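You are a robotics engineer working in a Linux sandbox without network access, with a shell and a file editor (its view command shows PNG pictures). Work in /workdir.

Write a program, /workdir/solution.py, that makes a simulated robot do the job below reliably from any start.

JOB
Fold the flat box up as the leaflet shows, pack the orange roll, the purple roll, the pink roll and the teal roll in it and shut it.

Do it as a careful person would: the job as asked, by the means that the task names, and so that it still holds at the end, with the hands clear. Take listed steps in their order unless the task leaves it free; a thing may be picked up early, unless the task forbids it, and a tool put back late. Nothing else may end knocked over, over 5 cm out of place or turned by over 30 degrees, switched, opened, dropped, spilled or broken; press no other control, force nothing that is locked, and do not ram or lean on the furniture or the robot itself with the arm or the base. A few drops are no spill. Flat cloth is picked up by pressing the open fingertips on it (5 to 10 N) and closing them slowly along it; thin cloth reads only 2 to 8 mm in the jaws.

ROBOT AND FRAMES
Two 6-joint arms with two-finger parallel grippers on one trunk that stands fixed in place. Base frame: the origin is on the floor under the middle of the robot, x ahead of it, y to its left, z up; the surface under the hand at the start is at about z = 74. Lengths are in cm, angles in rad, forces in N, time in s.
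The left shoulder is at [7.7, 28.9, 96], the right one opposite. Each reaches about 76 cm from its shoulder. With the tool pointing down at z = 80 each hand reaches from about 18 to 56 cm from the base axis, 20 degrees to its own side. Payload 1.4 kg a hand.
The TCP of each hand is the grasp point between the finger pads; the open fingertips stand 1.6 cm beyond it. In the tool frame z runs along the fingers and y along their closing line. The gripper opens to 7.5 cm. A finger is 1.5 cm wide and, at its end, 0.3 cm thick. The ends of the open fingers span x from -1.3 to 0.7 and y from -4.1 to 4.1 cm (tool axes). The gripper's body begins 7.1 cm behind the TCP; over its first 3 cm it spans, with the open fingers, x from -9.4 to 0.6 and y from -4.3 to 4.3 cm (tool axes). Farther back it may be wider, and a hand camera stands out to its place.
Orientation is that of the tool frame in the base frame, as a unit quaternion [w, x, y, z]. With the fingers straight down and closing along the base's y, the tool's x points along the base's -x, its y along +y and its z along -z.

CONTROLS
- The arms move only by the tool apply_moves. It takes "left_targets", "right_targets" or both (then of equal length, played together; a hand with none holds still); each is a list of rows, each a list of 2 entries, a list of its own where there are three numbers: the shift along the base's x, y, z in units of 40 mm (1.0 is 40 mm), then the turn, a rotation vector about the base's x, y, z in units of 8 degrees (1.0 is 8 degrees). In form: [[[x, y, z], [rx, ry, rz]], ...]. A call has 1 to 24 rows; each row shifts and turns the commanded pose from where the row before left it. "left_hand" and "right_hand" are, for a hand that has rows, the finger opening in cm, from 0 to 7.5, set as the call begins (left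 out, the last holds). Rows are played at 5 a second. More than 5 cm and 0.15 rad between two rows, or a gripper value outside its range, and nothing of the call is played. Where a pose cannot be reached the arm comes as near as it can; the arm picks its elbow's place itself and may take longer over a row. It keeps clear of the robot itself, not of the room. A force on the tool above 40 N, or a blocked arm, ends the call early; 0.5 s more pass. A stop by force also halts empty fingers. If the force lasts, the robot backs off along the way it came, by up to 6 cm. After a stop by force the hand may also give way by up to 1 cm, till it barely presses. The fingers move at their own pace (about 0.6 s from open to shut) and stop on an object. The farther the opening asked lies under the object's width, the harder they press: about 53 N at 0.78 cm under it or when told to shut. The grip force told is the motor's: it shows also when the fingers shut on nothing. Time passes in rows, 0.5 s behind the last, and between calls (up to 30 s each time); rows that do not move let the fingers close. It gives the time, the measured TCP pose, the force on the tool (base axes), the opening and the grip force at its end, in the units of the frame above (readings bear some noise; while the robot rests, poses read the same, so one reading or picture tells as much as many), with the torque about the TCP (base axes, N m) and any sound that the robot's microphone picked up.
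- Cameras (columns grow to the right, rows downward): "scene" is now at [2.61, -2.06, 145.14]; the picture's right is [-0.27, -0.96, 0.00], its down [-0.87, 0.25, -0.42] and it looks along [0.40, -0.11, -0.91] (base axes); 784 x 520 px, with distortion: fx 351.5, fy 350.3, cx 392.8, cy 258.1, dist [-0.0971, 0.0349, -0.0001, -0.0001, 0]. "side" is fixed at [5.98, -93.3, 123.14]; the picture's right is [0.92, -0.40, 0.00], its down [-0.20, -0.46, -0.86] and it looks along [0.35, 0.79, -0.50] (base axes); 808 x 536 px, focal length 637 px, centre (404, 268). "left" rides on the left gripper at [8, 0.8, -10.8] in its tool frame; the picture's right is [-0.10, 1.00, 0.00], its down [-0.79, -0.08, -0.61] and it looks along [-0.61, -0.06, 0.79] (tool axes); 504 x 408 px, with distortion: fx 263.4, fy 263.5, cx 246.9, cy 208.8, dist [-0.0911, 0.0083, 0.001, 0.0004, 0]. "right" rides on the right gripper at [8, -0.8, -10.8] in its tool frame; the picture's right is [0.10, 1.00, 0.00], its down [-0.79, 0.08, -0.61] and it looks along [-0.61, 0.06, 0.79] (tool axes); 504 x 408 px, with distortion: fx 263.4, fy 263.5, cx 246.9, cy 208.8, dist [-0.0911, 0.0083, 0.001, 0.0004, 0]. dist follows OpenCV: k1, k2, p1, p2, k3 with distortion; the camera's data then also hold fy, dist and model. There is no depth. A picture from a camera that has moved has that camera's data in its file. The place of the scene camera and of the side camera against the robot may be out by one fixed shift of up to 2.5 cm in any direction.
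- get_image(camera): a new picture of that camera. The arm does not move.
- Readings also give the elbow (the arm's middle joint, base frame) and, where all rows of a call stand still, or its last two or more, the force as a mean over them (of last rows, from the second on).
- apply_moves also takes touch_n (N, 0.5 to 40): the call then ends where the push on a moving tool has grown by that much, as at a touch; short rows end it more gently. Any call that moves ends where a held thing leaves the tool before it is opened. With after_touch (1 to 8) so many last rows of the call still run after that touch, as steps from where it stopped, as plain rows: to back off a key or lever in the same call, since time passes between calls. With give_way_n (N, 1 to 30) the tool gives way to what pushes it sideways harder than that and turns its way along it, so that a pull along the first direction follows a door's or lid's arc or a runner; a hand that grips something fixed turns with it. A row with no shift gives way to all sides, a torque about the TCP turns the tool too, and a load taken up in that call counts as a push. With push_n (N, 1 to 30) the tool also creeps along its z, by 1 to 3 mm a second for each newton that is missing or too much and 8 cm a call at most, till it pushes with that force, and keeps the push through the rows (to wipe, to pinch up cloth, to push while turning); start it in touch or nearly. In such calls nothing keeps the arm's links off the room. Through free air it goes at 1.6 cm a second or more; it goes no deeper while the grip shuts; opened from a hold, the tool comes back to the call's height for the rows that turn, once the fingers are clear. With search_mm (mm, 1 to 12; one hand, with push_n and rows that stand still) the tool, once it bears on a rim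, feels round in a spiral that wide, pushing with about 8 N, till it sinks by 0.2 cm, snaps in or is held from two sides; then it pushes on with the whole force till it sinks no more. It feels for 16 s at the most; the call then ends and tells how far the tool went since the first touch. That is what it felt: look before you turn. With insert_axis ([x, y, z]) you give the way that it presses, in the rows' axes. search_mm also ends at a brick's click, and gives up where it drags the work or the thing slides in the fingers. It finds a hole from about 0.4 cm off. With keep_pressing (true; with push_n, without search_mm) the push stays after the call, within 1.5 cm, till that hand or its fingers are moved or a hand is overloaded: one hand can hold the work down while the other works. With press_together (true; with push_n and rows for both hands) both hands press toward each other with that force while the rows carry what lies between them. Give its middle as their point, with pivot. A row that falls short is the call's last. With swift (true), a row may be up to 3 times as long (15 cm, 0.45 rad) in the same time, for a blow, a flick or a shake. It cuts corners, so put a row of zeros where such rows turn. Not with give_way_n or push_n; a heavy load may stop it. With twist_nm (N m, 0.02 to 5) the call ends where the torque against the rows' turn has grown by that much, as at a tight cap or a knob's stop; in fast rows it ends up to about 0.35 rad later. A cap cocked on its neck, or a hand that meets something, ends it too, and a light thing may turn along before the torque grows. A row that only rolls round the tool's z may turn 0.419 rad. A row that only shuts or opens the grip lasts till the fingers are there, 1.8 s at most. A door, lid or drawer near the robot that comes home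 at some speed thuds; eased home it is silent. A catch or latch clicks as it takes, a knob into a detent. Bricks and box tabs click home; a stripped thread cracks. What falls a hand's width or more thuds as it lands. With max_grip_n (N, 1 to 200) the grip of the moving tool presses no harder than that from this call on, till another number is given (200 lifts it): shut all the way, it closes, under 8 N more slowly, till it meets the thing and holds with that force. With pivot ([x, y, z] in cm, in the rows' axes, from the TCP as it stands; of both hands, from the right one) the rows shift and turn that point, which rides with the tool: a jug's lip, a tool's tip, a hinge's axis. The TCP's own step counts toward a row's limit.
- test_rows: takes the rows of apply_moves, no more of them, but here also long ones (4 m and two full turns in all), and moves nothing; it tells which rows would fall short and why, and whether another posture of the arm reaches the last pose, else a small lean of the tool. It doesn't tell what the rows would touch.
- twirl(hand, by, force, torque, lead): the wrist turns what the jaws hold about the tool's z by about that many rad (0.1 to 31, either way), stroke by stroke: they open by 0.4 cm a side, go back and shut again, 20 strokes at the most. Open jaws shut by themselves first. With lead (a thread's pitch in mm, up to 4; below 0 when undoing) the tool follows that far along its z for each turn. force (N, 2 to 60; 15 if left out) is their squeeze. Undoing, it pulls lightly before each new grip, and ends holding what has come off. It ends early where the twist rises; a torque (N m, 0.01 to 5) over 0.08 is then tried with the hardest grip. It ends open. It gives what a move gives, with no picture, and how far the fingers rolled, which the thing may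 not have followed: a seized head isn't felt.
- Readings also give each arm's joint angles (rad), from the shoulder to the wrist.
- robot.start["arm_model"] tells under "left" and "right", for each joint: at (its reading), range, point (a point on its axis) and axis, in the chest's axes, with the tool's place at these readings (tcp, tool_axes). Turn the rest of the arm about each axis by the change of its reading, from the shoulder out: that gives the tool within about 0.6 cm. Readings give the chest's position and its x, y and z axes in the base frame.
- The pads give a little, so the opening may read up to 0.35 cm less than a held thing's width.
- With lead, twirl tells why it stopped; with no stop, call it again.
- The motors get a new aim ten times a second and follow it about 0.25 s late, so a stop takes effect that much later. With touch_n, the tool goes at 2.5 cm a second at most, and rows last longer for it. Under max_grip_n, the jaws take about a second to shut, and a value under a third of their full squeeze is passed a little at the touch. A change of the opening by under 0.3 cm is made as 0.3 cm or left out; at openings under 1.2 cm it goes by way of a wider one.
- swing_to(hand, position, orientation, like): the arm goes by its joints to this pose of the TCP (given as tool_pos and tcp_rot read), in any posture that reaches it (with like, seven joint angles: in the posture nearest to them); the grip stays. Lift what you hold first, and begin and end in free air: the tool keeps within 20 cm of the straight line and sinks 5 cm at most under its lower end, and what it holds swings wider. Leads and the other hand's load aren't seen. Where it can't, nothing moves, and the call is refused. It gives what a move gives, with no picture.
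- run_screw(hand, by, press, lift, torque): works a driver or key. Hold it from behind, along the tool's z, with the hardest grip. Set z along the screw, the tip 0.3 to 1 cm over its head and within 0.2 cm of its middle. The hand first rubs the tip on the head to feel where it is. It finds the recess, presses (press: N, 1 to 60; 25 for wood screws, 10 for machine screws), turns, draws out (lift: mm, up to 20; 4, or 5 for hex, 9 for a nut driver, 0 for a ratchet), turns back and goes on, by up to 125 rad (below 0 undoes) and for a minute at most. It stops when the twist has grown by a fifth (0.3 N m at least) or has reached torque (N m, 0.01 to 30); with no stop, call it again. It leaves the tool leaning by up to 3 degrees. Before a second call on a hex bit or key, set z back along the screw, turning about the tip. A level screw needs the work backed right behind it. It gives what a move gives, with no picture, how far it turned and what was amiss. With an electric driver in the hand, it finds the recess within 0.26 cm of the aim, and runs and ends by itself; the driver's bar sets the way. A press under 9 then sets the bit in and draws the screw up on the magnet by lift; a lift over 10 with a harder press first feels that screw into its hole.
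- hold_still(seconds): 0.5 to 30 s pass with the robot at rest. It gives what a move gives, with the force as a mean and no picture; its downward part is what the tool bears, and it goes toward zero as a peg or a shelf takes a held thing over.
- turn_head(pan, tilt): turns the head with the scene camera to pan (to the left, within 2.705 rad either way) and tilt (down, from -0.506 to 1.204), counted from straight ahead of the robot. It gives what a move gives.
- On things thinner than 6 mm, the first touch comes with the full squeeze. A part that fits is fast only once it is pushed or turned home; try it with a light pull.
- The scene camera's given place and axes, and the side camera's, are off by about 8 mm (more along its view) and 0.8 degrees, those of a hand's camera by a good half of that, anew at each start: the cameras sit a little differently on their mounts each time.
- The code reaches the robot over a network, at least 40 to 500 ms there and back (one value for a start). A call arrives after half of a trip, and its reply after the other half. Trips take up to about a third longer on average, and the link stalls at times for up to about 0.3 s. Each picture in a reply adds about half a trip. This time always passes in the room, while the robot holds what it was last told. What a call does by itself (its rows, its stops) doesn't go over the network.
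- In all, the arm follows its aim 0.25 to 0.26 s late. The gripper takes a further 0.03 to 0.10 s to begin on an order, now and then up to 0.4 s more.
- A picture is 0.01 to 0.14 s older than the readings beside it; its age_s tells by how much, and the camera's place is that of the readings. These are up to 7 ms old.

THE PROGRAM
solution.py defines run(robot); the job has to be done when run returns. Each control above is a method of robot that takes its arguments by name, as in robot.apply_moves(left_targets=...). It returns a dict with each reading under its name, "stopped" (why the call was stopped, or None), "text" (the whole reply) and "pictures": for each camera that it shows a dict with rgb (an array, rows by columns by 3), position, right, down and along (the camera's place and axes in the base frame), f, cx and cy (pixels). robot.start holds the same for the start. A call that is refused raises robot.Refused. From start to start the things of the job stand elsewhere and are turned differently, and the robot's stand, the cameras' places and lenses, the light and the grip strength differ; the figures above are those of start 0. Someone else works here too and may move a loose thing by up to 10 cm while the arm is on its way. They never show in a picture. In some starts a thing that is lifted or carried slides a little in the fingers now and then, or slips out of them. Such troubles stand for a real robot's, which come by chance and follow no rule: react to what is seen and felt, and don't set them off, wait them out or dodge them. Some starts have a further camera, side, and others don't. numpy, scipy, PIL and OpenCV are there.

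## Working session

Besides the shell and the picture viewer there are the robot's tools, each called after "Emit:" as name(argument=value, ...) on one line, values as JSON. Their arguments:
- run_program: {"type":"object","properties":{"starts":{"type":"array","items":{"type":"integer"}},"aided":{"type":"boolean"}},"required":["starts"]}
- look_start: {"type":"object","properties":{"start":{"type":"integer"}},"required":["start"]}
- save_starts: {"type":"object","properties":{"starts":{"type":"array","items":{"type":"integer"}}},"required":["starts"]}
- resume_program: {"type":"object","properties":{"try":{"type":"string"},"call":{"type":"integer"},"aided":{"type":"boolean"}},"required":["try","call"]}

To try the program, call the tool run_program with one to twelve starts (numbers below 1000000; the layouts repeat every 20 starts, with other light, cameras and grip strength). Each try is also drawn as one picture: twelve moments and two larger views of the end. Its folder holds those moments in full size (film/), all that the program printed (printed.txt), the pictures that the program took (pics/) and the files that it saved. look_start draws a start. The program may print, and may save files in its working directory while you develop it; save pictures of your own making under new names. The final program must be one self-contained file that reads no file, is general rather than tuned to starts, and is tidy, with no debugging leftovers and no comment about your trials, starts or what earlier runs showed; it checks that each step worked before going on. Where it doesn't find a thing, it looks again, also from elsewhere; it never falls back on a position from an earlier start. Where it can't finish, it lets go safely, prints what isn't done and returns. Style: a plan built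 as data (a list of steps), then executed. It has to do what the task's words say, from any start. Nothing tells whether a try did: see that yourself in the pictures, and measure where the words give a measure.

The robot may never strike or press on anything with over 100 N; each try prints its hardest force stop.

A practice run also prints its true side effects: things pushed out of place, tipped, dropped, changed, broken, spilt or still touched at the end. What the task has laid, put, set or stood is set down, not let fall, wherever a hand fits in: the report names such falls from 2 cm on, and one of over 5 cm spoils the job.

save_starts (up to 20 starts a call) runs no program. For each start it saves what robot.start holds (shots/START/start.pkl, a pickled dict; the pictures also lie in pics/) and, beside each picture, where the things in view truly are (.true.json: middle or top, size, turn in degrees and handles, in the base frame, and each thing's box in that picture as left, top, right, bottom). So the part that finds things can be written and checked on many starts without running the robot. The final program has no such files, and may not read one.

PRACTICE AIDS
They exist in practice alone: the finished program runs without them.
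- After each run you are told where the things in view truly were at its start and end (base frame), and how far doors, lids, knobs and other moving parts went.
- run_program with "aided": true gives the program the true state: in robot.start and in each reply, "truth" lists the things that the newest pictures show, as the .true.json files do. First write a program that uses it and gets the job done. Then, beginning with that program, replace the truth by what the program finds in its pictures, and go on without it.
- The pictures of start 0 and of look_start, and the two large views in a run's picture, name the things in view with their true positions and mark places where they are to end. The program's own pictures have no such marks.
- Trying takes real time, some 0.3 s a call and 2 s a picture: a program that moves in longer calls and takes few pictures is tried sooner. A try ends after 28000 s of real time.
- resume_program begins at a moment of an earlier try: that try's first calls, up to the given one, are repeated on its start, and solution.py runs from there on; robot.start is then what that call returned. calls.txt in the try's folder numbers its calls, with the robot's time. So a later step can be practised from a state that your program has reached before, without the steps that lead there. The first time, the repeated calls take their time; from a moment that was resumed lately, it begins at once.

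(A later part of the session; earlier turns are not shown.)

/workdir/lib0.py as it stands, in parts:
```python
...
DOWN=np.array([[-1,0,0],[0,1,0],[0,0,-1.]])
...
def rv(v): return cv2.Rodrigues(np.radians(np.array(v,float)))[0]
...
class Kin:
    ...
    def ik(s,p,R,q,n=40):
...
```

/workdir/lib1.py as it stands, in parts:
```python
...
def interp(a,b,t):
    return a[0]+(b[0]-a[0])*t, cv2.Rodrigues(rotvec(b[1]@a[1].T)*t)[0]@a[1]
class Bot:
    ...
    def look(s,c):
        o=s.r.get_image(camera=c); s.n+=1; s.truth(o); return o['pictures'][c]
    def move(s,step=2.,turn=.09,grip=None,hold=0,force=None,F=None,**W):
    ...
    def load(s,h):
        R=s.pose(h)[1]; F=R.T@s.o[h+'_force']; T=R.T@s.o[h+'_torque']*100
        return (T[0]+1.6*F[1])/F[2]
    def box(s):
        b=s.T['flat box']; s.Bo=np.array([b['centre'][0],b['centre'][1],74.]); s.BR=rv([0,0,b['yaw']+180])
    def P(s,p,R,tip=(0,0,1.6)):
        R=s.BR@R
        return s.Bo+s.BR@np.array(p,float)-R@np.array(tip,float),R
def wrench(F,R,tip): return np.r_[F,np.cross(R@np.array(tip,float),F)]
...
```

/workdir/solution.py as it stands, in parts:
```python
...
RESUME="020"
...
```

```bash
cd /workdir
cat > lib3.py <<'E'
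S_=lambda a:np.sin(np.radians(a)); C_=lambda a:np.cos(np.radians(a))
UP=np.array([0,0,1.])
def tool(u,a=0,g=0,flip=1):
    """closing line along horizontal u; a: roll that lifts the +u finger; g: lean of the fingers toward z x u"""
    u=np.array([u[0],u[1],0.]); y=u*flip; z=-UP; v=np.cross(UP,u)
    return rv(-v*a)@rv(u*g)@np.c_[np.cross(y,z),y,z]
def opening(th,a,d,L):
    Tz=.3+.3*S_(max(a,0))
    if th-a<90: return (d+L*C_(th)+.15*S_(th))*C_(a)+(.15+L*S_(th)-.15*C_(th)-Tz)*S_(a)
    return (.15+d*S_(th)+(Tz-.15)*C_(th))/S_(th-a)
def angle_at(op,a,d,L):
    t=np.arange(a+3,170,.5); return t[np.argmin([abs(opening(x,a,d,L)-op) for x in t])]
SET=np.array([(0,0),(13,1.4),(33,11.8),(47,20.3),(60,28.4),(72,35),(116,68.3),(140,89),(170,116)])
def reach(b,h,poses):
    k=b.kin[h]; q=b.q(h); q[5]=0; m=9
    for p,R in poses:
        q,e=k.ik(p,R,q,80)
        if e>.05: return -1
        m=min(m,(q-k.rng[:,0]).min(),(k.rng[:,1]-q).min())
    return m
def fold(b,h,name,at,u,L,goal,flips=(1,-1),gs=(0,10,-10,20,-20,30,-30)):
    at=np.array([*at,0.]); u=np.array([*u,0.]); st={}
    def pose(d,a,op,z):
        tip=np.array([st['x'],-st['flip']*op/2,1.6]); return b.P(at-u*d+UP*z,tool(u,a,st['g'],st['flip']),tip),tip
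    def choose(d,amax):
        for g in gs:
            for f in flips:
                R=tool(u,0,g,f); st.update(g=g,flip=f,x=-.55*np.sign(R[2,0]) if g else 0)
                if reach(b,h,[pose(d,0,7,6)[0],pose(d,-4,7,.3)[0],pose(d,amax,4,.3)[0]])>.08: return
        raise RuntimeError('no reach')
    def thumb(d,a,N,op=None,z=.3,**k):
        g,tip=pose(d,a,op or b.o[h+'_opening'],z); b.move(**{h:g},F={h:wrench((0,0,-N),g[1],tip)},**k)
    say=lambda t:b.say(f'{name} {t} load {b.load(h)*st["flip"]:.1f}',[h],[name])
    a0=0; N=20; first=True
    for rep in range(7):
        b.look('side'); b.box(); th=b.T[name]['now']; print('rest',name,th)
        if th>goal-3: break
        if th<7: d=1.1; op=d+L+.8
        elif th<50: op=7.4; d=op-.8-L*C_(th)
        else: op=7.4; d=min(5,(op-.6-(L*S_(th)-.2)*S_(20))/C_(20)-L*C_(th)-.15)
        choose(d,31); a=a0+(4 if th<7 else 2 if th<50 else 20)
        thumb(d,a,0,op,7,grip={h:op}); thumb(d,a,0,op,1.3); thumb(d,a,3,op,step=.3,hold=2)
        if th<7:
            for a in np.arange(a,-9,-1.5):
                thumb(d,a,N,hold=4)
                if b.load(h)*st['flip']>-op/2*.7: break
            a0=a+2
        else: thumb(d,a,N,hold=4)
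        if th<50:
            thumb(d,a,N,hold=7,grip={h:2.5},force=15); thumb(d,a,N,hold=3); say(f'close a {a} g {st["g"]} f {st["flip"]}')
            d1=b.o[h+'_opening']-opening(th,a-a0,0,L); print('d',d,d1)
            for a in (a0+2,a0+12,a0+23) if th<7 else (a0+10,a0+20,a0+29): thumb(d,a,N,turn=.025,hold=1); say(f'rot {a}')
            if th>20:
                t=angle_at(b.o[h+'_opening'],a-a0,d1,L); print('est',t)
                for t in np.linspace(t,115,4)[1:]:
                    op=opening(t,a-a0,d1,L); thumb(d,a,N+3,op,hold=4,grip={h:op},force=40); say(f'sq {t:.0f}')
        else:
            top=np.interp(goal,SET[:,1],SET[:,0])+(0 if first else goal-th); first=False
            for t in (100,120,top):
                a=a0+min(31,20+(t-80)/4); op=opening(t,a-a0,d,L); thumb(d,a,N+3,op,hold=4,grip={h:op},force=40); say(f'sq {t:.0f}')
        thumb(d,a0+15,6,7,hold=2,grip={h:7.4}); thumb(d,a0+10,0,z=7,step=1)
E
cat > e11.py <<'E'
def run(robot):
    b=Bot(robot); b.move(left=((30,25,100),DOWN))
    fold(b,'right','near',(-8.15,-2),(-1,0),3.92,90)
    fold(b,'right','far',(8.15,-2),(1,0),3.92,90)
E
cat lib0.py lib2.py lib1.py lib3.py e11.py > solution.py
```

```text
(no output)
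```

Emit:
run_program(starts=[18], aided=true)

```text
start 18: the program ran to its end; ended at 395 s after 205 calls; force stops 2, the hardest at 40 N; side effects: none; picture: runs/022_start18/film.png
truly, at the start (base frame, cm): flat box middle [39.5, -10.4, 74.1], turned 173.0 degrees; orange roll middle [35.6, 22.7, 75.5], turned -141.0 degrees; flat box inside top [39.4, -10.5, 74.3], turned 173.0 degrees; purple roll middle [35.4, 14.1, 75.5], turned -106.0 degrees; pink roll middle [44.2, 22.6, 75.5], turned -71.0 degrees; teal roll middle [44.0, 14.0, 75.5], turned -36.0 degrees; flat box right side middle [29.4, -9.2, 74.1], turned to 0.0 degrees (shut 90.0, open 0.0); flat box right front ear middle [30.7, 1.5, 74.1], turned to 0.0 degrees (shut 90.0, open 0.0); label roll tray middle [39.8, 18.4, 74.6], turned -91.0 degrees; flat box right back ear middle [28.2, -19.7, 74.1], turned to 0.0 degrees (shut 90.0, open 0.0); flat box front wall middle [40.7, 0.2, 74.1], turned to -0.0 degrees (shut 90.0, open 0.0); flat box wall top middle [40.9, 2.5, 74.1], turned to 0.0 degrees (shut 90.0, open 0.0); flat box back wall middle [38.2, -20.9, 74.1], turned to -0.0 degrees (shut 90.0, open 0.0); flat box inner wall middle [41.2, 4.7, 74.1], turned to 0.0 degrees (shut 90.0, open 0.0); flat box right lid wing middle [27.9, -30.2, 74.1], turned to 0.0 degrees (shut 90.0, open 0.0); flat box left side middle [49.5, -11.5, 74.1], turned to 0.0 degrees (shut 90.0, open 0.0)
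truly, at the end (base frame, cm): flat box middle [43.1, -11.0, 74.2], turned 172.0 degrees; orange roll middle [35.6, 22.7, 75.5], turned -141.0 degrees; flat box inside top [43.1, -11.1, 74.3], turned 172.0 degrees; purple roll middle [35.4, 14.1, 75.5], turned -106.0 degrees; pink roll middle [44.2, 22.6, 75.5], turned -71.0 degrees; teal roll middle [44.0, 14.0, 75.5], turned -36.0 degrees; flat box left side middle [53.2, -12.3, 74.2], turned to 0.0 degrees (shut 90.0, open 0.0); flat box left back ear middle [51.7, -22.8, 74.2], turned to 0.1 degrees (shut 90.0, open 0.0); flat box back wall middle [41.7, -21.5, 74.1], turned to -0.0 degrees (shut 90.0, open 0.0); flat box left front ear middle [54.6, -1.7, 74.2], turned to 0.1 degrees (shut 90.0, open 0.0); flat box front wall middle [44.6, -0.4, 74.2], turned to 0.1 degrees (shut 90.0, open 0.0); flat box right side middle [34.6, -9.8, 76.1], turned to 77.7 degrees (shut 90.0, open 0.0); flat box wall top middle [44.9, 1.8, 74.2], turned to -0.0 degrees (shut 90.0, open 0.0); flat box right back ear middle [33.2, -20.3, 76.0], turned to -0.7 degrees (shut 90.0, open 0.0); box leaflet middle [73.6, -12.3, 87.3], turned -107.0 degrees; flat box left lid wing middle [49.4, -33.0, 74.2], turned to 0.0 degrees (shut 90.0, open 0.0)
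truly, parts that move: flat box right side turns from 90 (shut) to 0 (open) degrees: 0 at the start, 0 to 136 on the way, 77.7 at the end; flat box right front ear turns from 90 (shut) to 0 (open) degrees: 0 at the start, -3.5 to 0 on the way, -0.7 at the end; flat box right back ear turns from 90 (shut) to 0 (open) degrees: 0 at the start, -3.5 to 0 on the way, -0.7 at the end; flat box front wall turns from 90 (shut) to 0 (open) degrees: -0 at the start, -0 to 1 on the way, 0.1 at the end; flat box wall top turns from 90 (shut) to 0 (open) degrees: 0 at the start, 0 to 0 on the way, -0 at the end; flat box back wall turns from 90 (shut) to 0 (open) degrees: -0 at the start, -0 to 0.1 on the way, -0 at the end; flat box inner wall turns from 90 (shut) to 0 (open) degrees: 0 at the start, 0 to 0 on the way, -0 at the end; flat box right lid wing turns from 90 (shut) to 0 (open) degrees: 0 at the start, 0 to 0.1 on the way, 0 at the end
e
139 far rot 27.5 load -2.1: r dp[0. 0. 0.] dr[0. 0. 0.] F[-0. -1.  4.] o2.48 g0.0 | far=0.0 [43.6, -11.0, 74.1] 171.0 0
rest far 0.0
154 far close a -0.5 g 10 f 1 load -0.9: r dp[-0.1 -0.5 -0.6] dr[0. 0. 1.] F[-0. -2. 20.] o2.48 g0.0 | far=0.0 [43.4, -11.0, 74.1] 172.0 0
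d 1.1 -1.4480818909256055
155 far rot 3.5 load -1.4: r dp[-0.2 -0.5 -0.8] dr[-1.  0. -0.] F[ 1. -1. 18.] o2.48 g0.1 | far=0.0 [43.4, -11.0, 74.1] 172.0 0
156 far rot 13.5 load -1.6: r dp[-0.4 -0.6 -1.1] dr[-1.  1. -0.] F[ 3. -1. 17.] o2.44 g0.1 | far=0.0 [43.4, -11.0, 74.1] 172.0 0
STOP stopped in row 9 (right hand): the arm was blocked (hand on something outside); the commanded pose is now the measured one
157 far rot 24.5 load -3.4: r dp[0. 0. 0.] dr[0. 0. 0.] F[-0. -1.  3.] o2.48 g0.0 | far=0.0 [43.4, -11.0, 74.1] 172.0 0
rest far 0.0
170 far close a 1.0 g 0 f -1 load -1.2: r dp[-0.7 -0.1 -0.3] dr[ 1. -1.  1.] F[-0. -0. 23.] o2.48 g0.0 | far=0.0 [42.9, -11.0, 74.1] 172.0 0
d 1.1 -1.4480818909256055
171 far rot 5.0 load -1.5: r dp[-0.7 -0.2 -0.4] dr[ 0. -1.  1.] F[ 0. -1. 21.] o2.48 g0.1 | far=0.0 [42.9, -11.0, 74.1] 172.0 0
172 far rot 15.0 load -1.5: r dp[-0.7 -0.2 -0.6] dr[ 0. -1.  1.] F[ 1.  0. 20.] o2.44 g0.1 | far=0.0 [42.9, -11.0, 74.1] 172.0 0
173 far rot 26.0 load -1.5: r dp[-0.7 -0.3 -0.9] dr[ 1. -1.  1.] F[ 1. -1. 18.] o2.4 g0.1 | far=0.0 [42.9, -11.0, 74.1] 172.0 0
rest far 0.0
185 far close a 2.5 g 0 f -1 load -1.3: r dp[-0.7 -0.1 -0.3] dr[ 1. -1.  1.] F[ 1.  1. 22.] o2.4 g0.0 | far=0.0 [43.1, -11.0, 74.1] 172.0 0
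d 1.1 -1.5280818909256055
186 far rot 6.5 load -1.3: r dp[-0.7 -0.1 -0.4] dr[ 0. -1.  1.] F[-0.  1. 21.] o2.4 g0.0 | far=0.0 [43.1, -11.0, 74.1] 172.0 0
187 far rot 16.5 load -1.4: r dp[-0.7 -0.1 -0.7] dr[ 1. -2.  1.] F[ 1.  1. 20.] o2.36 g0.0 | far=0.0 [43.1, -11.0, 74.1] 172.0 0
188 far rot 27.5 load -1.8: r dp[-0.6 -0.2 -0.9] dr[ 1. -1.  1.] F[ 2. -1. 17.] o2.52 g0.2 | far=0.0 [43.1, -11.0, 74.1] 172.0 0
rest far 0.0
200 far close a 4.0 g 0 f -1 load -1.4: r dp[-0.6 -0.1 -0.4] dr[ 1. -1.  1.] F[ 1. -0. 24.] o2.56 g0.0 | far=0.0 [43.4, -11.0, 74.1] 172.0 0
d 1.1 -1.3680818909256054
201 far rot 8.0 load -1.3: r dp[-0.6 -0.  -0.4] dr[ 1. -1.  1.] F[ 0.  0. 20.] o2.56 g0.1 | far=0.0 [43.4, -11.0, 74.1] 172.0 0
202 far rot 18.0 load -1.5: r dp[-0.6 -0.1 -0.7] dr[ 1. -1.  1.] F[ 1.  0. 18.] o2.52 g0.0 | far=0.0 [43.4, -11.0, 74.1] 172.0 0
203 far rot 29.0 load -1.6: r dp[-0.7 -0.2 -1. ] dr[ 1. -1.  1.] F[ 1.  1. 17.] o2.48 g0.0 | far=0.0 [43.4, -11.0, 74.1] 172.0 0
```

```bash
cd /workdir; sed -E 's/ r dp.*F\[/ F[/' runs/022*/printed.txt | cut -c1-130 | head -48
```

```text
rest near 0.0
11 near close a -0.5 g 0 f 1 load -3.1: F[-3. -0. 20.] o4.24 g12.3 | near=0.6 [39.0, -10.3, 74.1] 174.0 0
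d 1.1 0.31191810907439477
12 near rot 3.5 load -3.8: F[-4.  1. 23.] o4.2 g11.7 | near=6.0 [39.0, -10.3, 74.1] 174.0 0
13 near rot 13.5 load -4.2: F[-4. -0. 23.] o4.16 g17.5 | near=17.0 [39.0, -10.3, 74.1] 174.0 0
14 near rot 24.5 load -4.9: F[-6. -0. 24.] o4.08 g12.0 | near=28.9 [39.0, -10.3, 74.1] 174.0 0
rest near 8.5
23 near close a 3.5 g 0 f 1 load -4.1: F[-4.  1. 23.] o5.96 g16.0 | near=9.8 [39.0, -10.3, 74.1] 174.0 0
d 2.723057815621287 2.0538181606489925
24 near rot 11.5 load -5.1: F[-4.  0. 22.] o5.84 g8.9 | near=24.0 [39.0, -10.3, 74.1] 174.0 0
25 near rot 21.5 load -4.9: F[-4. -2. 23.] o5.6 g11.0 | near=37.2 [39.0, -10.3, 74.1] 174.0 0
26 near rot 30.5 load -2.8: F[-1.  2. 22.] o4.28 g3.7 | near=41.5 [39.6, -10.4, 74.1] 173.0 0
rest near 20.4
35 near close a 3.5 g 0 f 1 load -3.7: F[-4.  0. 23.] o5.92 g14.5 | near=22.6 [39.7, -10.4, 74.1] 173.0 0
d 2.9258546011917863 2.1586589957779103
36 near rot 11.5 load -4.1: F[-4. -1. 23.] o5.56 g10.6 | near=37.3 [39.7, -10.4, 74.1] 173.0 0
37 near rot 21.5 load -3.9: F[-4. -1. 22.] o4.76 g10.0 | near=51.9 [39.8, -10.4, 74.1] 173.0 0
38 near rot 30.5 load -4.4: F[-5.  0. 22.] o3.44 g15.7 | near=51.5 [40.6, -10.6, 74.1] 172.0 0
est 95.5
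39 near sq 102 load -3.5: F[-4.  1. 25.] o3.4 g22.8 | near=53.5 [40.6, -10.6, 74.1] 172.0 0
40 near sq 108 load -3.9: F[-6.  1. 27.] o2.84 g12.3 | near=57.6 [40.6, -10.6, 74.1] 172.0 0
41 near sq 115 load -3.5: F[-5.  2. 29.] o2.4 g12.2 | near=61.9 [40.7, -10.6, 74.1] 172.0 0
rest near 31.4
50 near close a 3.5 g 0 f 1 load -3.5: F[-4.  1. 22.] o5.84 g13.4 | near=33.8 [41.4, -10.6, 74.1] 172.0 0
d 3.254080874680717 2.3568066143329878
51 near rot 11.5 load -3.6: F[-2.  0. 22.] o5.12 g9.1 | near=50.1 [41.5, -10.6, 74.1] 172.0 0
52 near rot 21.5 load -3.1: F[-2.  1. 20.] o3.44 g5.8 | near=59.2 [42.1, -10.7, 74.1] 172.0 0
STOP stopped in row 1 (right hand): the force on the tool passed its limit at 40 N (the readings are from after the stop); the com
53 near rot 30.5 load -6.2: F[ 1. -0.  4.] o3.04 g5.3 | near=57.5 [42.3, -10.7, 74.1] 172.0 0
est 104.5
54 near sq 108 load -3.8: F[-6.  1. 27.] o2.96 g13.0 | near=66.7 [43.3, -10.7, 74.1] 171.0 0
55 near sq 112 load -3.6: F[-5.  2. 28.] o2.8 g19.6 | near=68.4 [43.3, -10.7, 74.1] 171.0 0
56 near sq 115 load -3.0: F[-2.  1. 27.] o2.52 g17.8 | near=71.8 [43.3, -10.7, 74.1] 171.0 0
rest near 37.6
65 near close a 3.5 g 0 f 1 load -2.9: F[-1.  0. 22.] o5.28 g5.0 | near=55.3 [43.6, -10.8, 74.1] 171.0 0
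d 3.494224598047653 2.01092688813846
66 near rot 11.5 load -3.4: F[-3. -1. 21.] o2.88 g15.6 | near=98.2 [43.6, -10.7, 74.1] 171.0 0
67 near rot 21.5 load -4.3: F[-6.  1. 22.] o2.64 g8.3 | near=113.1 [43.6, -10.7, 74.1] 171.0 0
68 near rot 30.5 load -3.5: F[-6. -1. 23.] o2.48 g0.1 | near=119.0 [43.6, -10.7, 74.1] 171.0 0
est 108.5
69 near sq 111 load -3.6: F[-5. -1. 26.] o2.48 g0.1 | near=119.5 [43.6, -10.7, 74.1] 171.0 0
70 near sq 113 load -1.2: F[-0.  2. 26.] o2.2 g1.6 | near=127.1 [43.6, -10.7, 74.1] 171.0 0
71 near sq 115 load -3.0: F[-4.  0. 26.] o2.2 g1.3 | near=127.4 [43.6, -10.7, 74.1] 171.0 0
rest near 72.6
79 near sq 100 load -4.2: F[-3. -0. 27.] o5.12 g0.0 | near=97.8 [43.7, -10.7, 74.1] 171.0 0
80 near sq 120 load -3.5: F[-2.  0. 25.] o3.92 g0.0 | near=118.4 [43.7, -10.7, 74.1] 171.0 0
81 near sq 141 load -3.9: F[-4. -0. 26.] o3.04 g1.9 | near=136.0 [43.7, -10.7, 74.1] 171.0 0
rest near 76.4
```

```bash
cd /workdir; ls; wc -l lib*.py e*.py
```

```text
a1.py
a2.py
a3.py
cam.py
e1.py
e10.py
e11.py
e2.py
e3.py
e4.py
e5.py
e6.py
e7.py
e8.py
e9.py
flatfit.py
lib0.py
lib1.py
lib2.py
lib3.py
mont.py
pics
runs
shots
solution.py
start0
v
   37 lib0.py
   83 lib1.py
   52 lib2.py
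   61 lib3.py
   35 e1.py
   20 e10.py
    4 e11.py
   17 e2.py
    8 e3.py
   19 e4.py
   22 e5.py
   24 e6.py
   22 e7.py
   28 e8.py
   31 e9.py
  463 total
```

```bash
cd /workdir; cat lib0.py lib2.py lib1.py
```

```text
import numpy as np, pickle, json, cv2
from scipy.spatial.transform import Rotation as Rot
DOWN=np.array([[-1,0,0],[0,1,0],[0,0,-1.]])
J6=[0,1,3,4,5,6]
def q2R(q): return Rot.from_quat([q[1],q[2],q[3],q[0]]).as_matrix()
def rv(v): return cv2.Rodrigues(np.radians(np.array(v,float)))[0]
def rotvec(R): return Rot.from_matrix(R).as_rotvec()
def ortho(R):
    u,_,v=np.linalg.svd(R); return u@v
class Kin:
    def __init__(s,start,h):
        m=start['arm_model'][h]; C=np.array(start['chest axes']).T; c=np.array(start['chest position'])
        s.at=np.array(m['at'])[J6]; s.rng=np.array(m['range'])[J6]
        s.pt=np.array(m['point'])[J6]@C.T+c; s.ax=np.array(m['axis'])[J6]@C.T
        s.ax/=np.linalg.norm(s.ax,axis=1,keepdims=True)
        s.p=C@m['tcp']+c; s.R=ortho(C@np.array(m['tool_axes']).T)
    def fk(s,q,full=False):
        R=np.eye(3);t=np.zeros(3);A=[];P=[]
        for i in range(6):
            A.append(R@s.ax[i]);P.append(R@s.pt[i]+t)
            Ri=cv2.Rodrigues(s.ax[i]*(q[i]-s.at[i]))[0]
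            t=t+R@(s.pt[i]-Ri@s.pt[i]);R=R@Ri
        p=R@s.p+t
        if full:
            A=np.array(A);P=np.array(P)
            return p,R@s.R,np.vstack([np.cross(A,p-P).T,A.T]),P
        return p,R@s.R
    def ik(s,p,R,q,n=40):
        q=np.array(q,float);W=np.array([1,1,1,20,20,20.])
        for _ in range(n):
            p1,R1,J,_=s.fk(q,True)
            e=np.r_[p-p1,cv2.Rodrigues(R@R1.T)[0].ravel()]*W
            if np.linalg.norm(e)<1e-3:break
            J=J*W[:,None]
            d=np.linalg.solve(J.T@J+.3*np.eye(6),J.T@e)
            q=np.clip(q+d*min(1,.4/np.abs(d).max()),s.rng[:,0],s.rng[:,1])
        return q,np.linalg.norm(e)
HALF=.15
def _mirror(P): return [(-x,y) for x,y in P[::-1]]
_SIDE=[(8.15,-8.3),(12.07,-8.3),(12.07,8.3),(8.15,8.3)]
_EARF=[(8.42,8.3),(11.9,8.3),(11.9,11.45),(10.95,13.3),(8.42,13.3)]
_EARB=[(8.42,-12.9),(10.95,-12.9),(11.9,-11.1),(11.9,-8.3),(8.42,-8.3)]
_WING=[(7.7,-28.25),(10.8,-27.05),(10.8,-16.5),(10.3,-15.4),(9.4,-14.3),(8.5,-13.6),(7.7,-13.25)]
# name: parent, point on the hinge, outward direction, outline (counter-clockwise), indices of the cut edges
PANELS={
 'base':(None,None,None,[(-8.15,-8.66),(8.15,-8.66),(8.15,8.67),(-8.15,8.67)],()),
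 'far':('base',(8.15,0),(1,0),_SIDE,(1,)),
 'near':('base',(-8.15,0),(-1,0),_mirror(_SIDE),(1,)),
 'far front':('far',(0,8.3),(0,1),_EARF,(1,2,3,4)),
 'near front':('near',(0,8.3),(0,1),_mirror(_EARF),(0,1,2,4)),
 'far back':('far',(0,-8.3),(0,-1),_EARB,(0,1,2,4)),
 'near back':('near',(0,-8.3),(0,-1),_mirror(_EARB),(1,2,3,4)),
 'front':('base',(0,8.67),(0,1),[(-8.2,8.67),(8.2,8.67),(8.2,12.56),(-8.2,12.56)],(1,3)),
 'top':('front',(0,12.56),(0,1),[(-7.85,12.56),(7.85,12.56),(7.85,13.24),(-7.85,13.24)],(1,3)),
 'inner':('top',(0,13.24),(0,1),[(-7.85,13.24),(7.85,13.24),(7.55,16.95),(-7.55,16.95)],(1,2,3)),
 'back':('base',(0,-8.66),(0,-1),[(-8.15,-12.58),(8.15,-12.58),(8.15,-8.66),(-8.15,-8.66)],(1,3)),
 'lid':('back',(0,-12.58),(0,-1),[(-7.7,-28.85),(7.7,-28.85),(7.7,-12.58),(-7.7,-12.58)],()),
 'far wing':('lid',(7.7,0),(1,0),_WING,(0,1,2,3,4,5)),
 'near wing':('lid',(-7.7,0),(-1,0),_mirror(_WING),(0,1,2,3,4,5)),
 'flap':('lid',(0,-28.85),(0,-1),[(-6.05,-31.95),(6.05,-31.95),(7.2,-28.85),(-7.2,-28.85)],(0,1,3))}
HINGES=[n for n in PANELS if n!='base']
TRUE={'left side':'far','right side':'near','left front ear':'far front','right front ear':'near front','left back ear':'far back','right back ear':'near back',
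 'front wall':'front','wall top':'top','inner wall':'inner','back wall':'back','lid':'lid','left lid wing':'far wing','right lid wing':'near wing','lid flap':'flap'}
def frames(pose,ang):
    """Each panel's (rotation, shift) from flat coordinates (z = 0 mid-card) to the base frame."""
    F={'base':(rv([0,0,pose[2]]),np.array([pose[0],pose[1],74+HALF]))}
    for n in HINGES:
        par,h,d,_,_=PANELS[n]; R,t=F[par]; h=np.array([*h,0.])
        Q=rv(np.array([d[1],-d[0],0.])*ang.get(n,0))
        F[n]=(R@Q,t+R@(h-Q@h))
    return F
class Cam:
    def __init__(s,pic):
        s.p=np.array(pic['position'],float); s.R=ortho(np.array([pic['right'],pic['down'],pic['along']]).T)
        s.f=np.array([pic['f'],pic.get('fy',pic['f'])]); s.c=np.array([pic['cx'],pic['cy']]); s.d=np.array(pic.get('dist',[0]*5),float)
        s.rgb=np.asarray(pic['rgb']); s.size=np.array(s.rgb.shape[1::-1])
    def project(s,P,p=None,R=None):
        q=(P-(s.p if p is None else p))@(s.R if R is None else R)
        u=q[...,:2]/np.maximum(q[...,2:],1e-3); u=u*np.minimum(1,1.7/np.maximum(np.linalg.norm(u,axis=-1,keepdims=True),1e-9))
        r=(u*u).sum(-1,keepdims=True); k1,k2,p1,p2,k3=s.d
        t=np.array([p2,p1]); return (u*(1+r*(k1+r*(k2+r*k3))+2*(u@t)[...,None])+r*t)*s.f+s.c
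    def rays(s,uv):
        K=np.array([[s.f[0],0,s.c[0]],[0,s.f[1],s.c[1]],[0,0,1]])
        u=cv2.undistortPointsIter(np.array(uv,float).reshape(-1,1,2),K,s.d,None,None,(3,30,1e-7)).reshape(-1,2)
        return np.c_[u,np.ones(len(u))]@s.R.T
    def on_plane(s,uv,z):
        d=s.rays(uv); return s.p+d*((z-s.p[2])/d[:,2:])
def sample(img,uv):
    uv=np.asarray(uv,'f4'); return cv2.remap(img,uv[...,0],uv[...,1],cv2.INTER_LINEAR,borderMode=cv2.BORDER_REPLICATE)
FRIC=np.array([.0065,.020,.0165,.015,.015,.014])
KP=np.array([80,80,80,10,10,10.])
import sys; sys.modules['__main__'].Kin=Kin; Kin.__module__='__main__'
HANDS=('left','right')
def interp(a,b,t):
    return a[0]+(b[0]-a[0])*t, cv2.Rodrigues(rotvec(b[1]@a[1].T)*t)[0]@a[1]
class Bot:
    def __init__(s,robot,cmd=None):
        s.r=robot; s.o=st=robot.start; s.log=[]
        s.hist={}
        if st['time_s']>0:
            import glob
            H=pickle.load(open(glob.glob(f'/workdir/runs/{RESUME}*/state.pkl')[0],'rb')); s.hist={t:v for t,v in H.items() if t<=st['time_s']+.01}
            s.__dict__.update(pickle.loads(s.hist[max(s.hist)])); s.truth(st); return
        s.kin={h:Kin(st,h) for h in HANDS}
        s.cmd=cmd or {h:s.pose(h) for h in HANDS}
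        s.goal={h:s.pose(h) for h in HANDS}
        s.ff={h:np.zeros(6) for h in HANDS}; s.n=0; s.T={}; s.F={h:np.zeros(6) for h in HANDS}
        s.truth(st)
    def truth(s,o):
        s.fresh=set()
        for t in o.get('truth') or []:
            n=t['name'].replace('flat box ',''); n=TRUE.get(n,n); s.T[n]=t; s.fresh.add(n)
    def pose(s,h): return np.array(s.o[h+'_tool_pos']),q2R(s.o[h+'_tcp_rot'])
    def q(s,h): return s.kin[h].ik(*s.pose(h),np.array(s.o[h+'_joint angles'])[J6])[0]
    def look(s,c):
        o=s.r.get_image(camera=c); s.n+=1; s.truth(o); return o['pictures'][c]
    def move(s,step=2.,turn=.09,grip=None,hold=0,force=None,F=None,**W):
        kw=W.pop('kw',{})
        W={h:(w if isinstance(w,list) else [w]) for h,w in W.items()}
        path={h:[] for h in W}; prev={h:s.goal[h] for h in W}
        for i in range(max(map(len,W.values()))):
            nx={h:(np.array(w[min(i,len(w)-1)][0],float),w[min(i,len(w)-1)][1]) for h,w in W.items()}
            n=max(int(max(1,np.ceil(np.linalg.norm(nx[h][0]-prev[h][0])/step),np.ceil(np.linalg.norm(rotvec(nx[h][1]@prev[h][1].T))/turn))) for h in W)
            for h in W: path[h]+=[interp(prev[h],nx[h],(k+1)/n) for k in range(n)]
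            prev=nx
        rows={}
        for h,P in path.items():
            k=s.kin[h]; q=k.ik(*s.goal[h],s.q(h))[0]; c=s.cmd[h]; rows[h]=[c]
            F0=s.F[h]; F1=s.F[h]=np.r_[(F or {}).get(h,(0,0,0)),np.zeros(3)][:6]
            for i,(p,R) in enumerate(P+[P[-1]]*hold):
                f=F0+(F1-F0)*min(1,(i+1)/min(4,len(P)+hold))
                q1,e=k.ik(p,R,q)
                if e>.1: raise RuntimeError(f'unreachable {h} {p} {e} {q1}')
                s.ff[h]=np.clip(s.ff[h]+np.clip((q1-q)*5,-FRIC,FRIC),-FRIC,FRIC); q=q1
                c1=k.fk(np.clip(q+s.ff[h]+k.fk(q,True)[2].T@f/100/KP,k.rng[:,0]+.003,k.rng[:,1]-.003))
                rows[h].append(c1); c=c1
            s.cmd[h]=c; s.goal[h]=P[-1]
        C=rows; rows={h:[] for h in C}
        for i in range(1,len(C[h])):
            m=int(max(max(np.linalg.norm(c[i][0]-c[i-1][0])/4.5,np.linalg.norm(rotvec(c[i][1]@c[i-1][1].T))/.14) for c in C.values()))+1
            for h,c in C.items(): rows[h]+=[[list((c[i][0]-c[i-1][0])/4/m),list(np.degrees(rotvec(c[i][1]@c[i-1][1].T))/8/m)]]*m
        N=len(rows[h])
        for i in range(0,N,24):
            a={h+'_targets':r[i:i+24] for h,r in rows.items()}
            for h,g in (grip or {}).items(): a[h+'_hand']=g
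            if force: a['max_grip_n']=force
            s.o=o=s.r.apply_moves(**a,**kw); s.n+=1; s.truth(o)
            ex=[l for l in o['text'].split('\n') if l.split(':')[0] not in o and l.strip()]
            if ex and ex!=getattr(s,'ex',None): print('TEXT',[l[:200] for l in ex[:3]])
            s.ex=ex
            if o['stopped']:
                print('STOP',o['stopped'])
                for h in HANDS:
                    if h in W or h in o['stopped']: s.cmd[h]=s.pose(h); s.goal[h]=s.pose(h); s.F[h]=np.zeros(6); s.ff[h]=np.zeros(6)
                break
        s.hist[o['time_s']]=pickle.dumps({k:getattr(s,k) for k in ('kin','cmd','goal','ff','n','T','F')}); pickle.dump(s.hist,open('state.pkl','wb'))
    def say(s,tag,hs=HANDS,parts=()):
        out=f'{s.n} {tag}:'
        for h in hs:
            p,R=s.pose(h); out+=f' {h[0]} dp{(p-s.goal[h][0]).round(1)} dr{np.degrees(rotvec(R@s.goal[h][1].T)).round(0)} F{np.round(s.o[h+"_force"],0)} o{s.o[h+"_opening"]} g{s.o[h+"_finger_force"]}'
        out+=' | '+' '.join(f"{n}={s.T[n]['now']}{'' if n in s.fresh else '*'}" for n in parts if n in s.T)
        print(out,s.T['flat box']['centre'],s.T['flat box']['yaw'],s.T['flat box']['tilt'])
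    def load(s,h):
        R=s.pose(h)[1]; F=R.T@s.o[h+'_force']; T=R.T@s.o[h+'_torque']*100
        return (T[0]+1.6*F[1])/F[2]
    def box(s):
        b=s.T['flat box']; s.Bo=np.array([b['centre'][0],b['centre'][1],74.]); s.BR=rv([0,0,b['yaw']+180])
    def P(s,p,R,tip=(0,0,1.6)):
        R=s.BR@R
        return s.Bo+s.BR@np.array(p,float)-R@np.array(tip,float),R
def wrench(F,R,tip): return np.r_[F,np.cross(R@np.array(tip,float),F)]
np.set_printoptions(suppress=True,linewidth=200)
```

```bash
cd /workdir; cat lib3.py e11.py; ls runs/022*; ls runs/022*/pics | head -50
```

```text
S_=lambda a:np.sin(np.radians(a)); C_=lambda a:np.cos(np.radians(a))
UP=np.array([0,0,1.])
def tool(u,a=0,g=0,flip=1):
    """closing line along horizontal u; a: roll that lifts the +u finger; g: lean of the fingers toward z x u"""
    u=np.array([u[0],u[1],0.]); y=u*flip; z=-UP; v=np.cross(UP,u)
    return rv(-v*a)@rv(u*g)@np.c_[np.cross(y,z),y,z]
def opening(th,a,d,L):
    Tz=.3+.3*S_(max(a,0))
    if th-a<90: return (d+L*C_(th)+.15*S_(th))*C_(a)+(.15+L*S_(th)-.15*C_(th)-Tz)*S_(a)
    return (.15+d*S_(th)+(Tz-.15)*C_(th))/S_(th-a)
def angle_at(op,a,d,L):
    t=np.arange(a+3,170,.5); return t[np.argmin([abs(opening(x,a,d,L)-op) for x in t])]
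SET=np.array([(0,0),(13,1.4),(33,11.8),(47,20.3),(60,28.4),(72,35),(116,68.3),(140,89),(170,116)])
def reach(b,h,poses):
    k=b.kin[h]; q=b.q(h); q[5]=0; m=9
    for p,R in poses:
        q,e=k.ik(p,R,q,80)
        if e>.05: return -1
        m=min(m,(q-k.rng[:,0]).min(),(k.rng[:,1]-q).min())
    return m
def fold(b,h,name,at,u,L,goal,flips=(1,-1),gs=(0,10,-10,20,-20,30,-30)):
    at=np.array([*at,0.]); u=np.array([*u,0.]); st={}
    def pose(d,a,op,z):
        tip=np.array([st['x'],-st['flip']*op/2,1.6]); return b.P(at-u*d+UP*z,tool(u,a,st['g'],st['flip']),tip),tip
    def choose(d,amax):
        for g in gs:
            for f in flips:
                R=tool(u,0,g,f); st.update(g=g,flip=f,x=-.55*np.sign(R[2,0]) if g else 0)
                if reach(b,h,[pose(d,0,7,6)[0],pose(d,-4,7,.3)[0],pose(d,amax,4,.3)[0]])>.08: return
        raise RuntimeError('no reach')
    def thumb(d,a,N,op=None,z=.3,**k):
        g,tip=pose(d,a,op or b.o[h+'_opening'],z); b.move(**{h:g},F={h:wrench((0,0,-N),g[1],tip)},**k)
    say=lambda t:b.say(f'{name} {t} load {b.load(h)*st["flip"]:.1f}',[h],[name])
    a0=0; N=20; first=True
    for rep in range(7):
        b.look('side'); b.box(); th=b.T[name]['now']; print('rest',name,th)
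        if th>goal-3: break
        if th<7: d=1.1; op=d+L+.8
        elif th<50: op=7.4; d=op-.8-L*C_(th)
        else: op=7.4; d=min(5,(op-.6-(L*S_(th)-.2)*S_(20))/C_(20)-L*C_(th)-.15)
        choose(d,31); a=a0+(4 if th<7 else 2 if th<50 else 20)
        thumb(d,a,0,op,7,grip={h:op}); thumb(d,a,0,op,1.3); thumb(d,a,3,op,step=.3,hold=2)
        if th<7:
            for a in np.arange(a,-9,-1.5):
                thumb(d,a,N,hold=4)
                if b.load(h)*st['flip']>-op/2*.7: break
            a0=a+2
        else: thumb(d,a,N,hold=4)
        if th<50:
            thumb(d,a,N,hold=7,grip={h:2.5},force=15); thumb(d,a,N,hold=3); say(f'close a {a} g {st["g"]} f {st["flip"]}')
            d1=b.o[h+'_opening']-opening(th,a-a0,0,L); print('d',d,d1)
            for a in (a0+2,a0+12,a0+23) if th<7 else (a0+10,a0+20,a0+29): thumb(d,a,N,turn=.025,hold=1); say(f'rot {a}')
            if th>20:
                t=angle_at(b.o[h+'_opening'],a-a0,d1,L); print('est',t)
                for t in np.linspace(t,115,4)[1:]:
                    op=opening(t,a-a0,d1,L); thumb(d,a,N+3,op,hold=4,grip={h:op},force=40); say(f'sq {t:.0f}')
        else:
            top=np.interp(goal,SET[:,1],SET[:,0])+(0 if first else goal-th); first=False
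            for t in (100,120,top):
                a=a0+min(31,20+(t-80)/4); op=opening(t,a-a0,d,L); thumb(d,a,N+3,op,hold=4,grip={h:op},force=40); say(f'sq {t:.0f}')
        thumb(d,a0+15,6,7,hold=2,grip={h:7.4}); thumb(d,a0+10,0,z=7,step=1)
def run(robot):
    b=Bot(robot); b.move(left=((30,25,100),DOWN))
    fold(b,'right','near',(-8.15,-2),(-1,0),3.92,90)
    fold(b,'right','far',(8.15,-2),(1,0),3.92,90)
calls.txt
film
film.png
pics
printed.txt
solution.py
state.pkl
000_left.json
000_left.png
000_right.json
000_right.png
000_scene.json
000_scene.png
000_side.json
000_side.png
002_side.json
002_side.png
022_side.json
022_side.png
038_side.json
038_side.png
058_side.json
058_side.png
077_side.json
077_side.png
096_side.json
096_side.png
107_side.json
107_side.png
119_side.json
119_side.png
134_side.json
134_side.png
151_side.json
151_side.png
174_side.json
174_side.png
194_side.json
194_side.png
212_side.json
212_side.png
228_side.json
228_side.png
```

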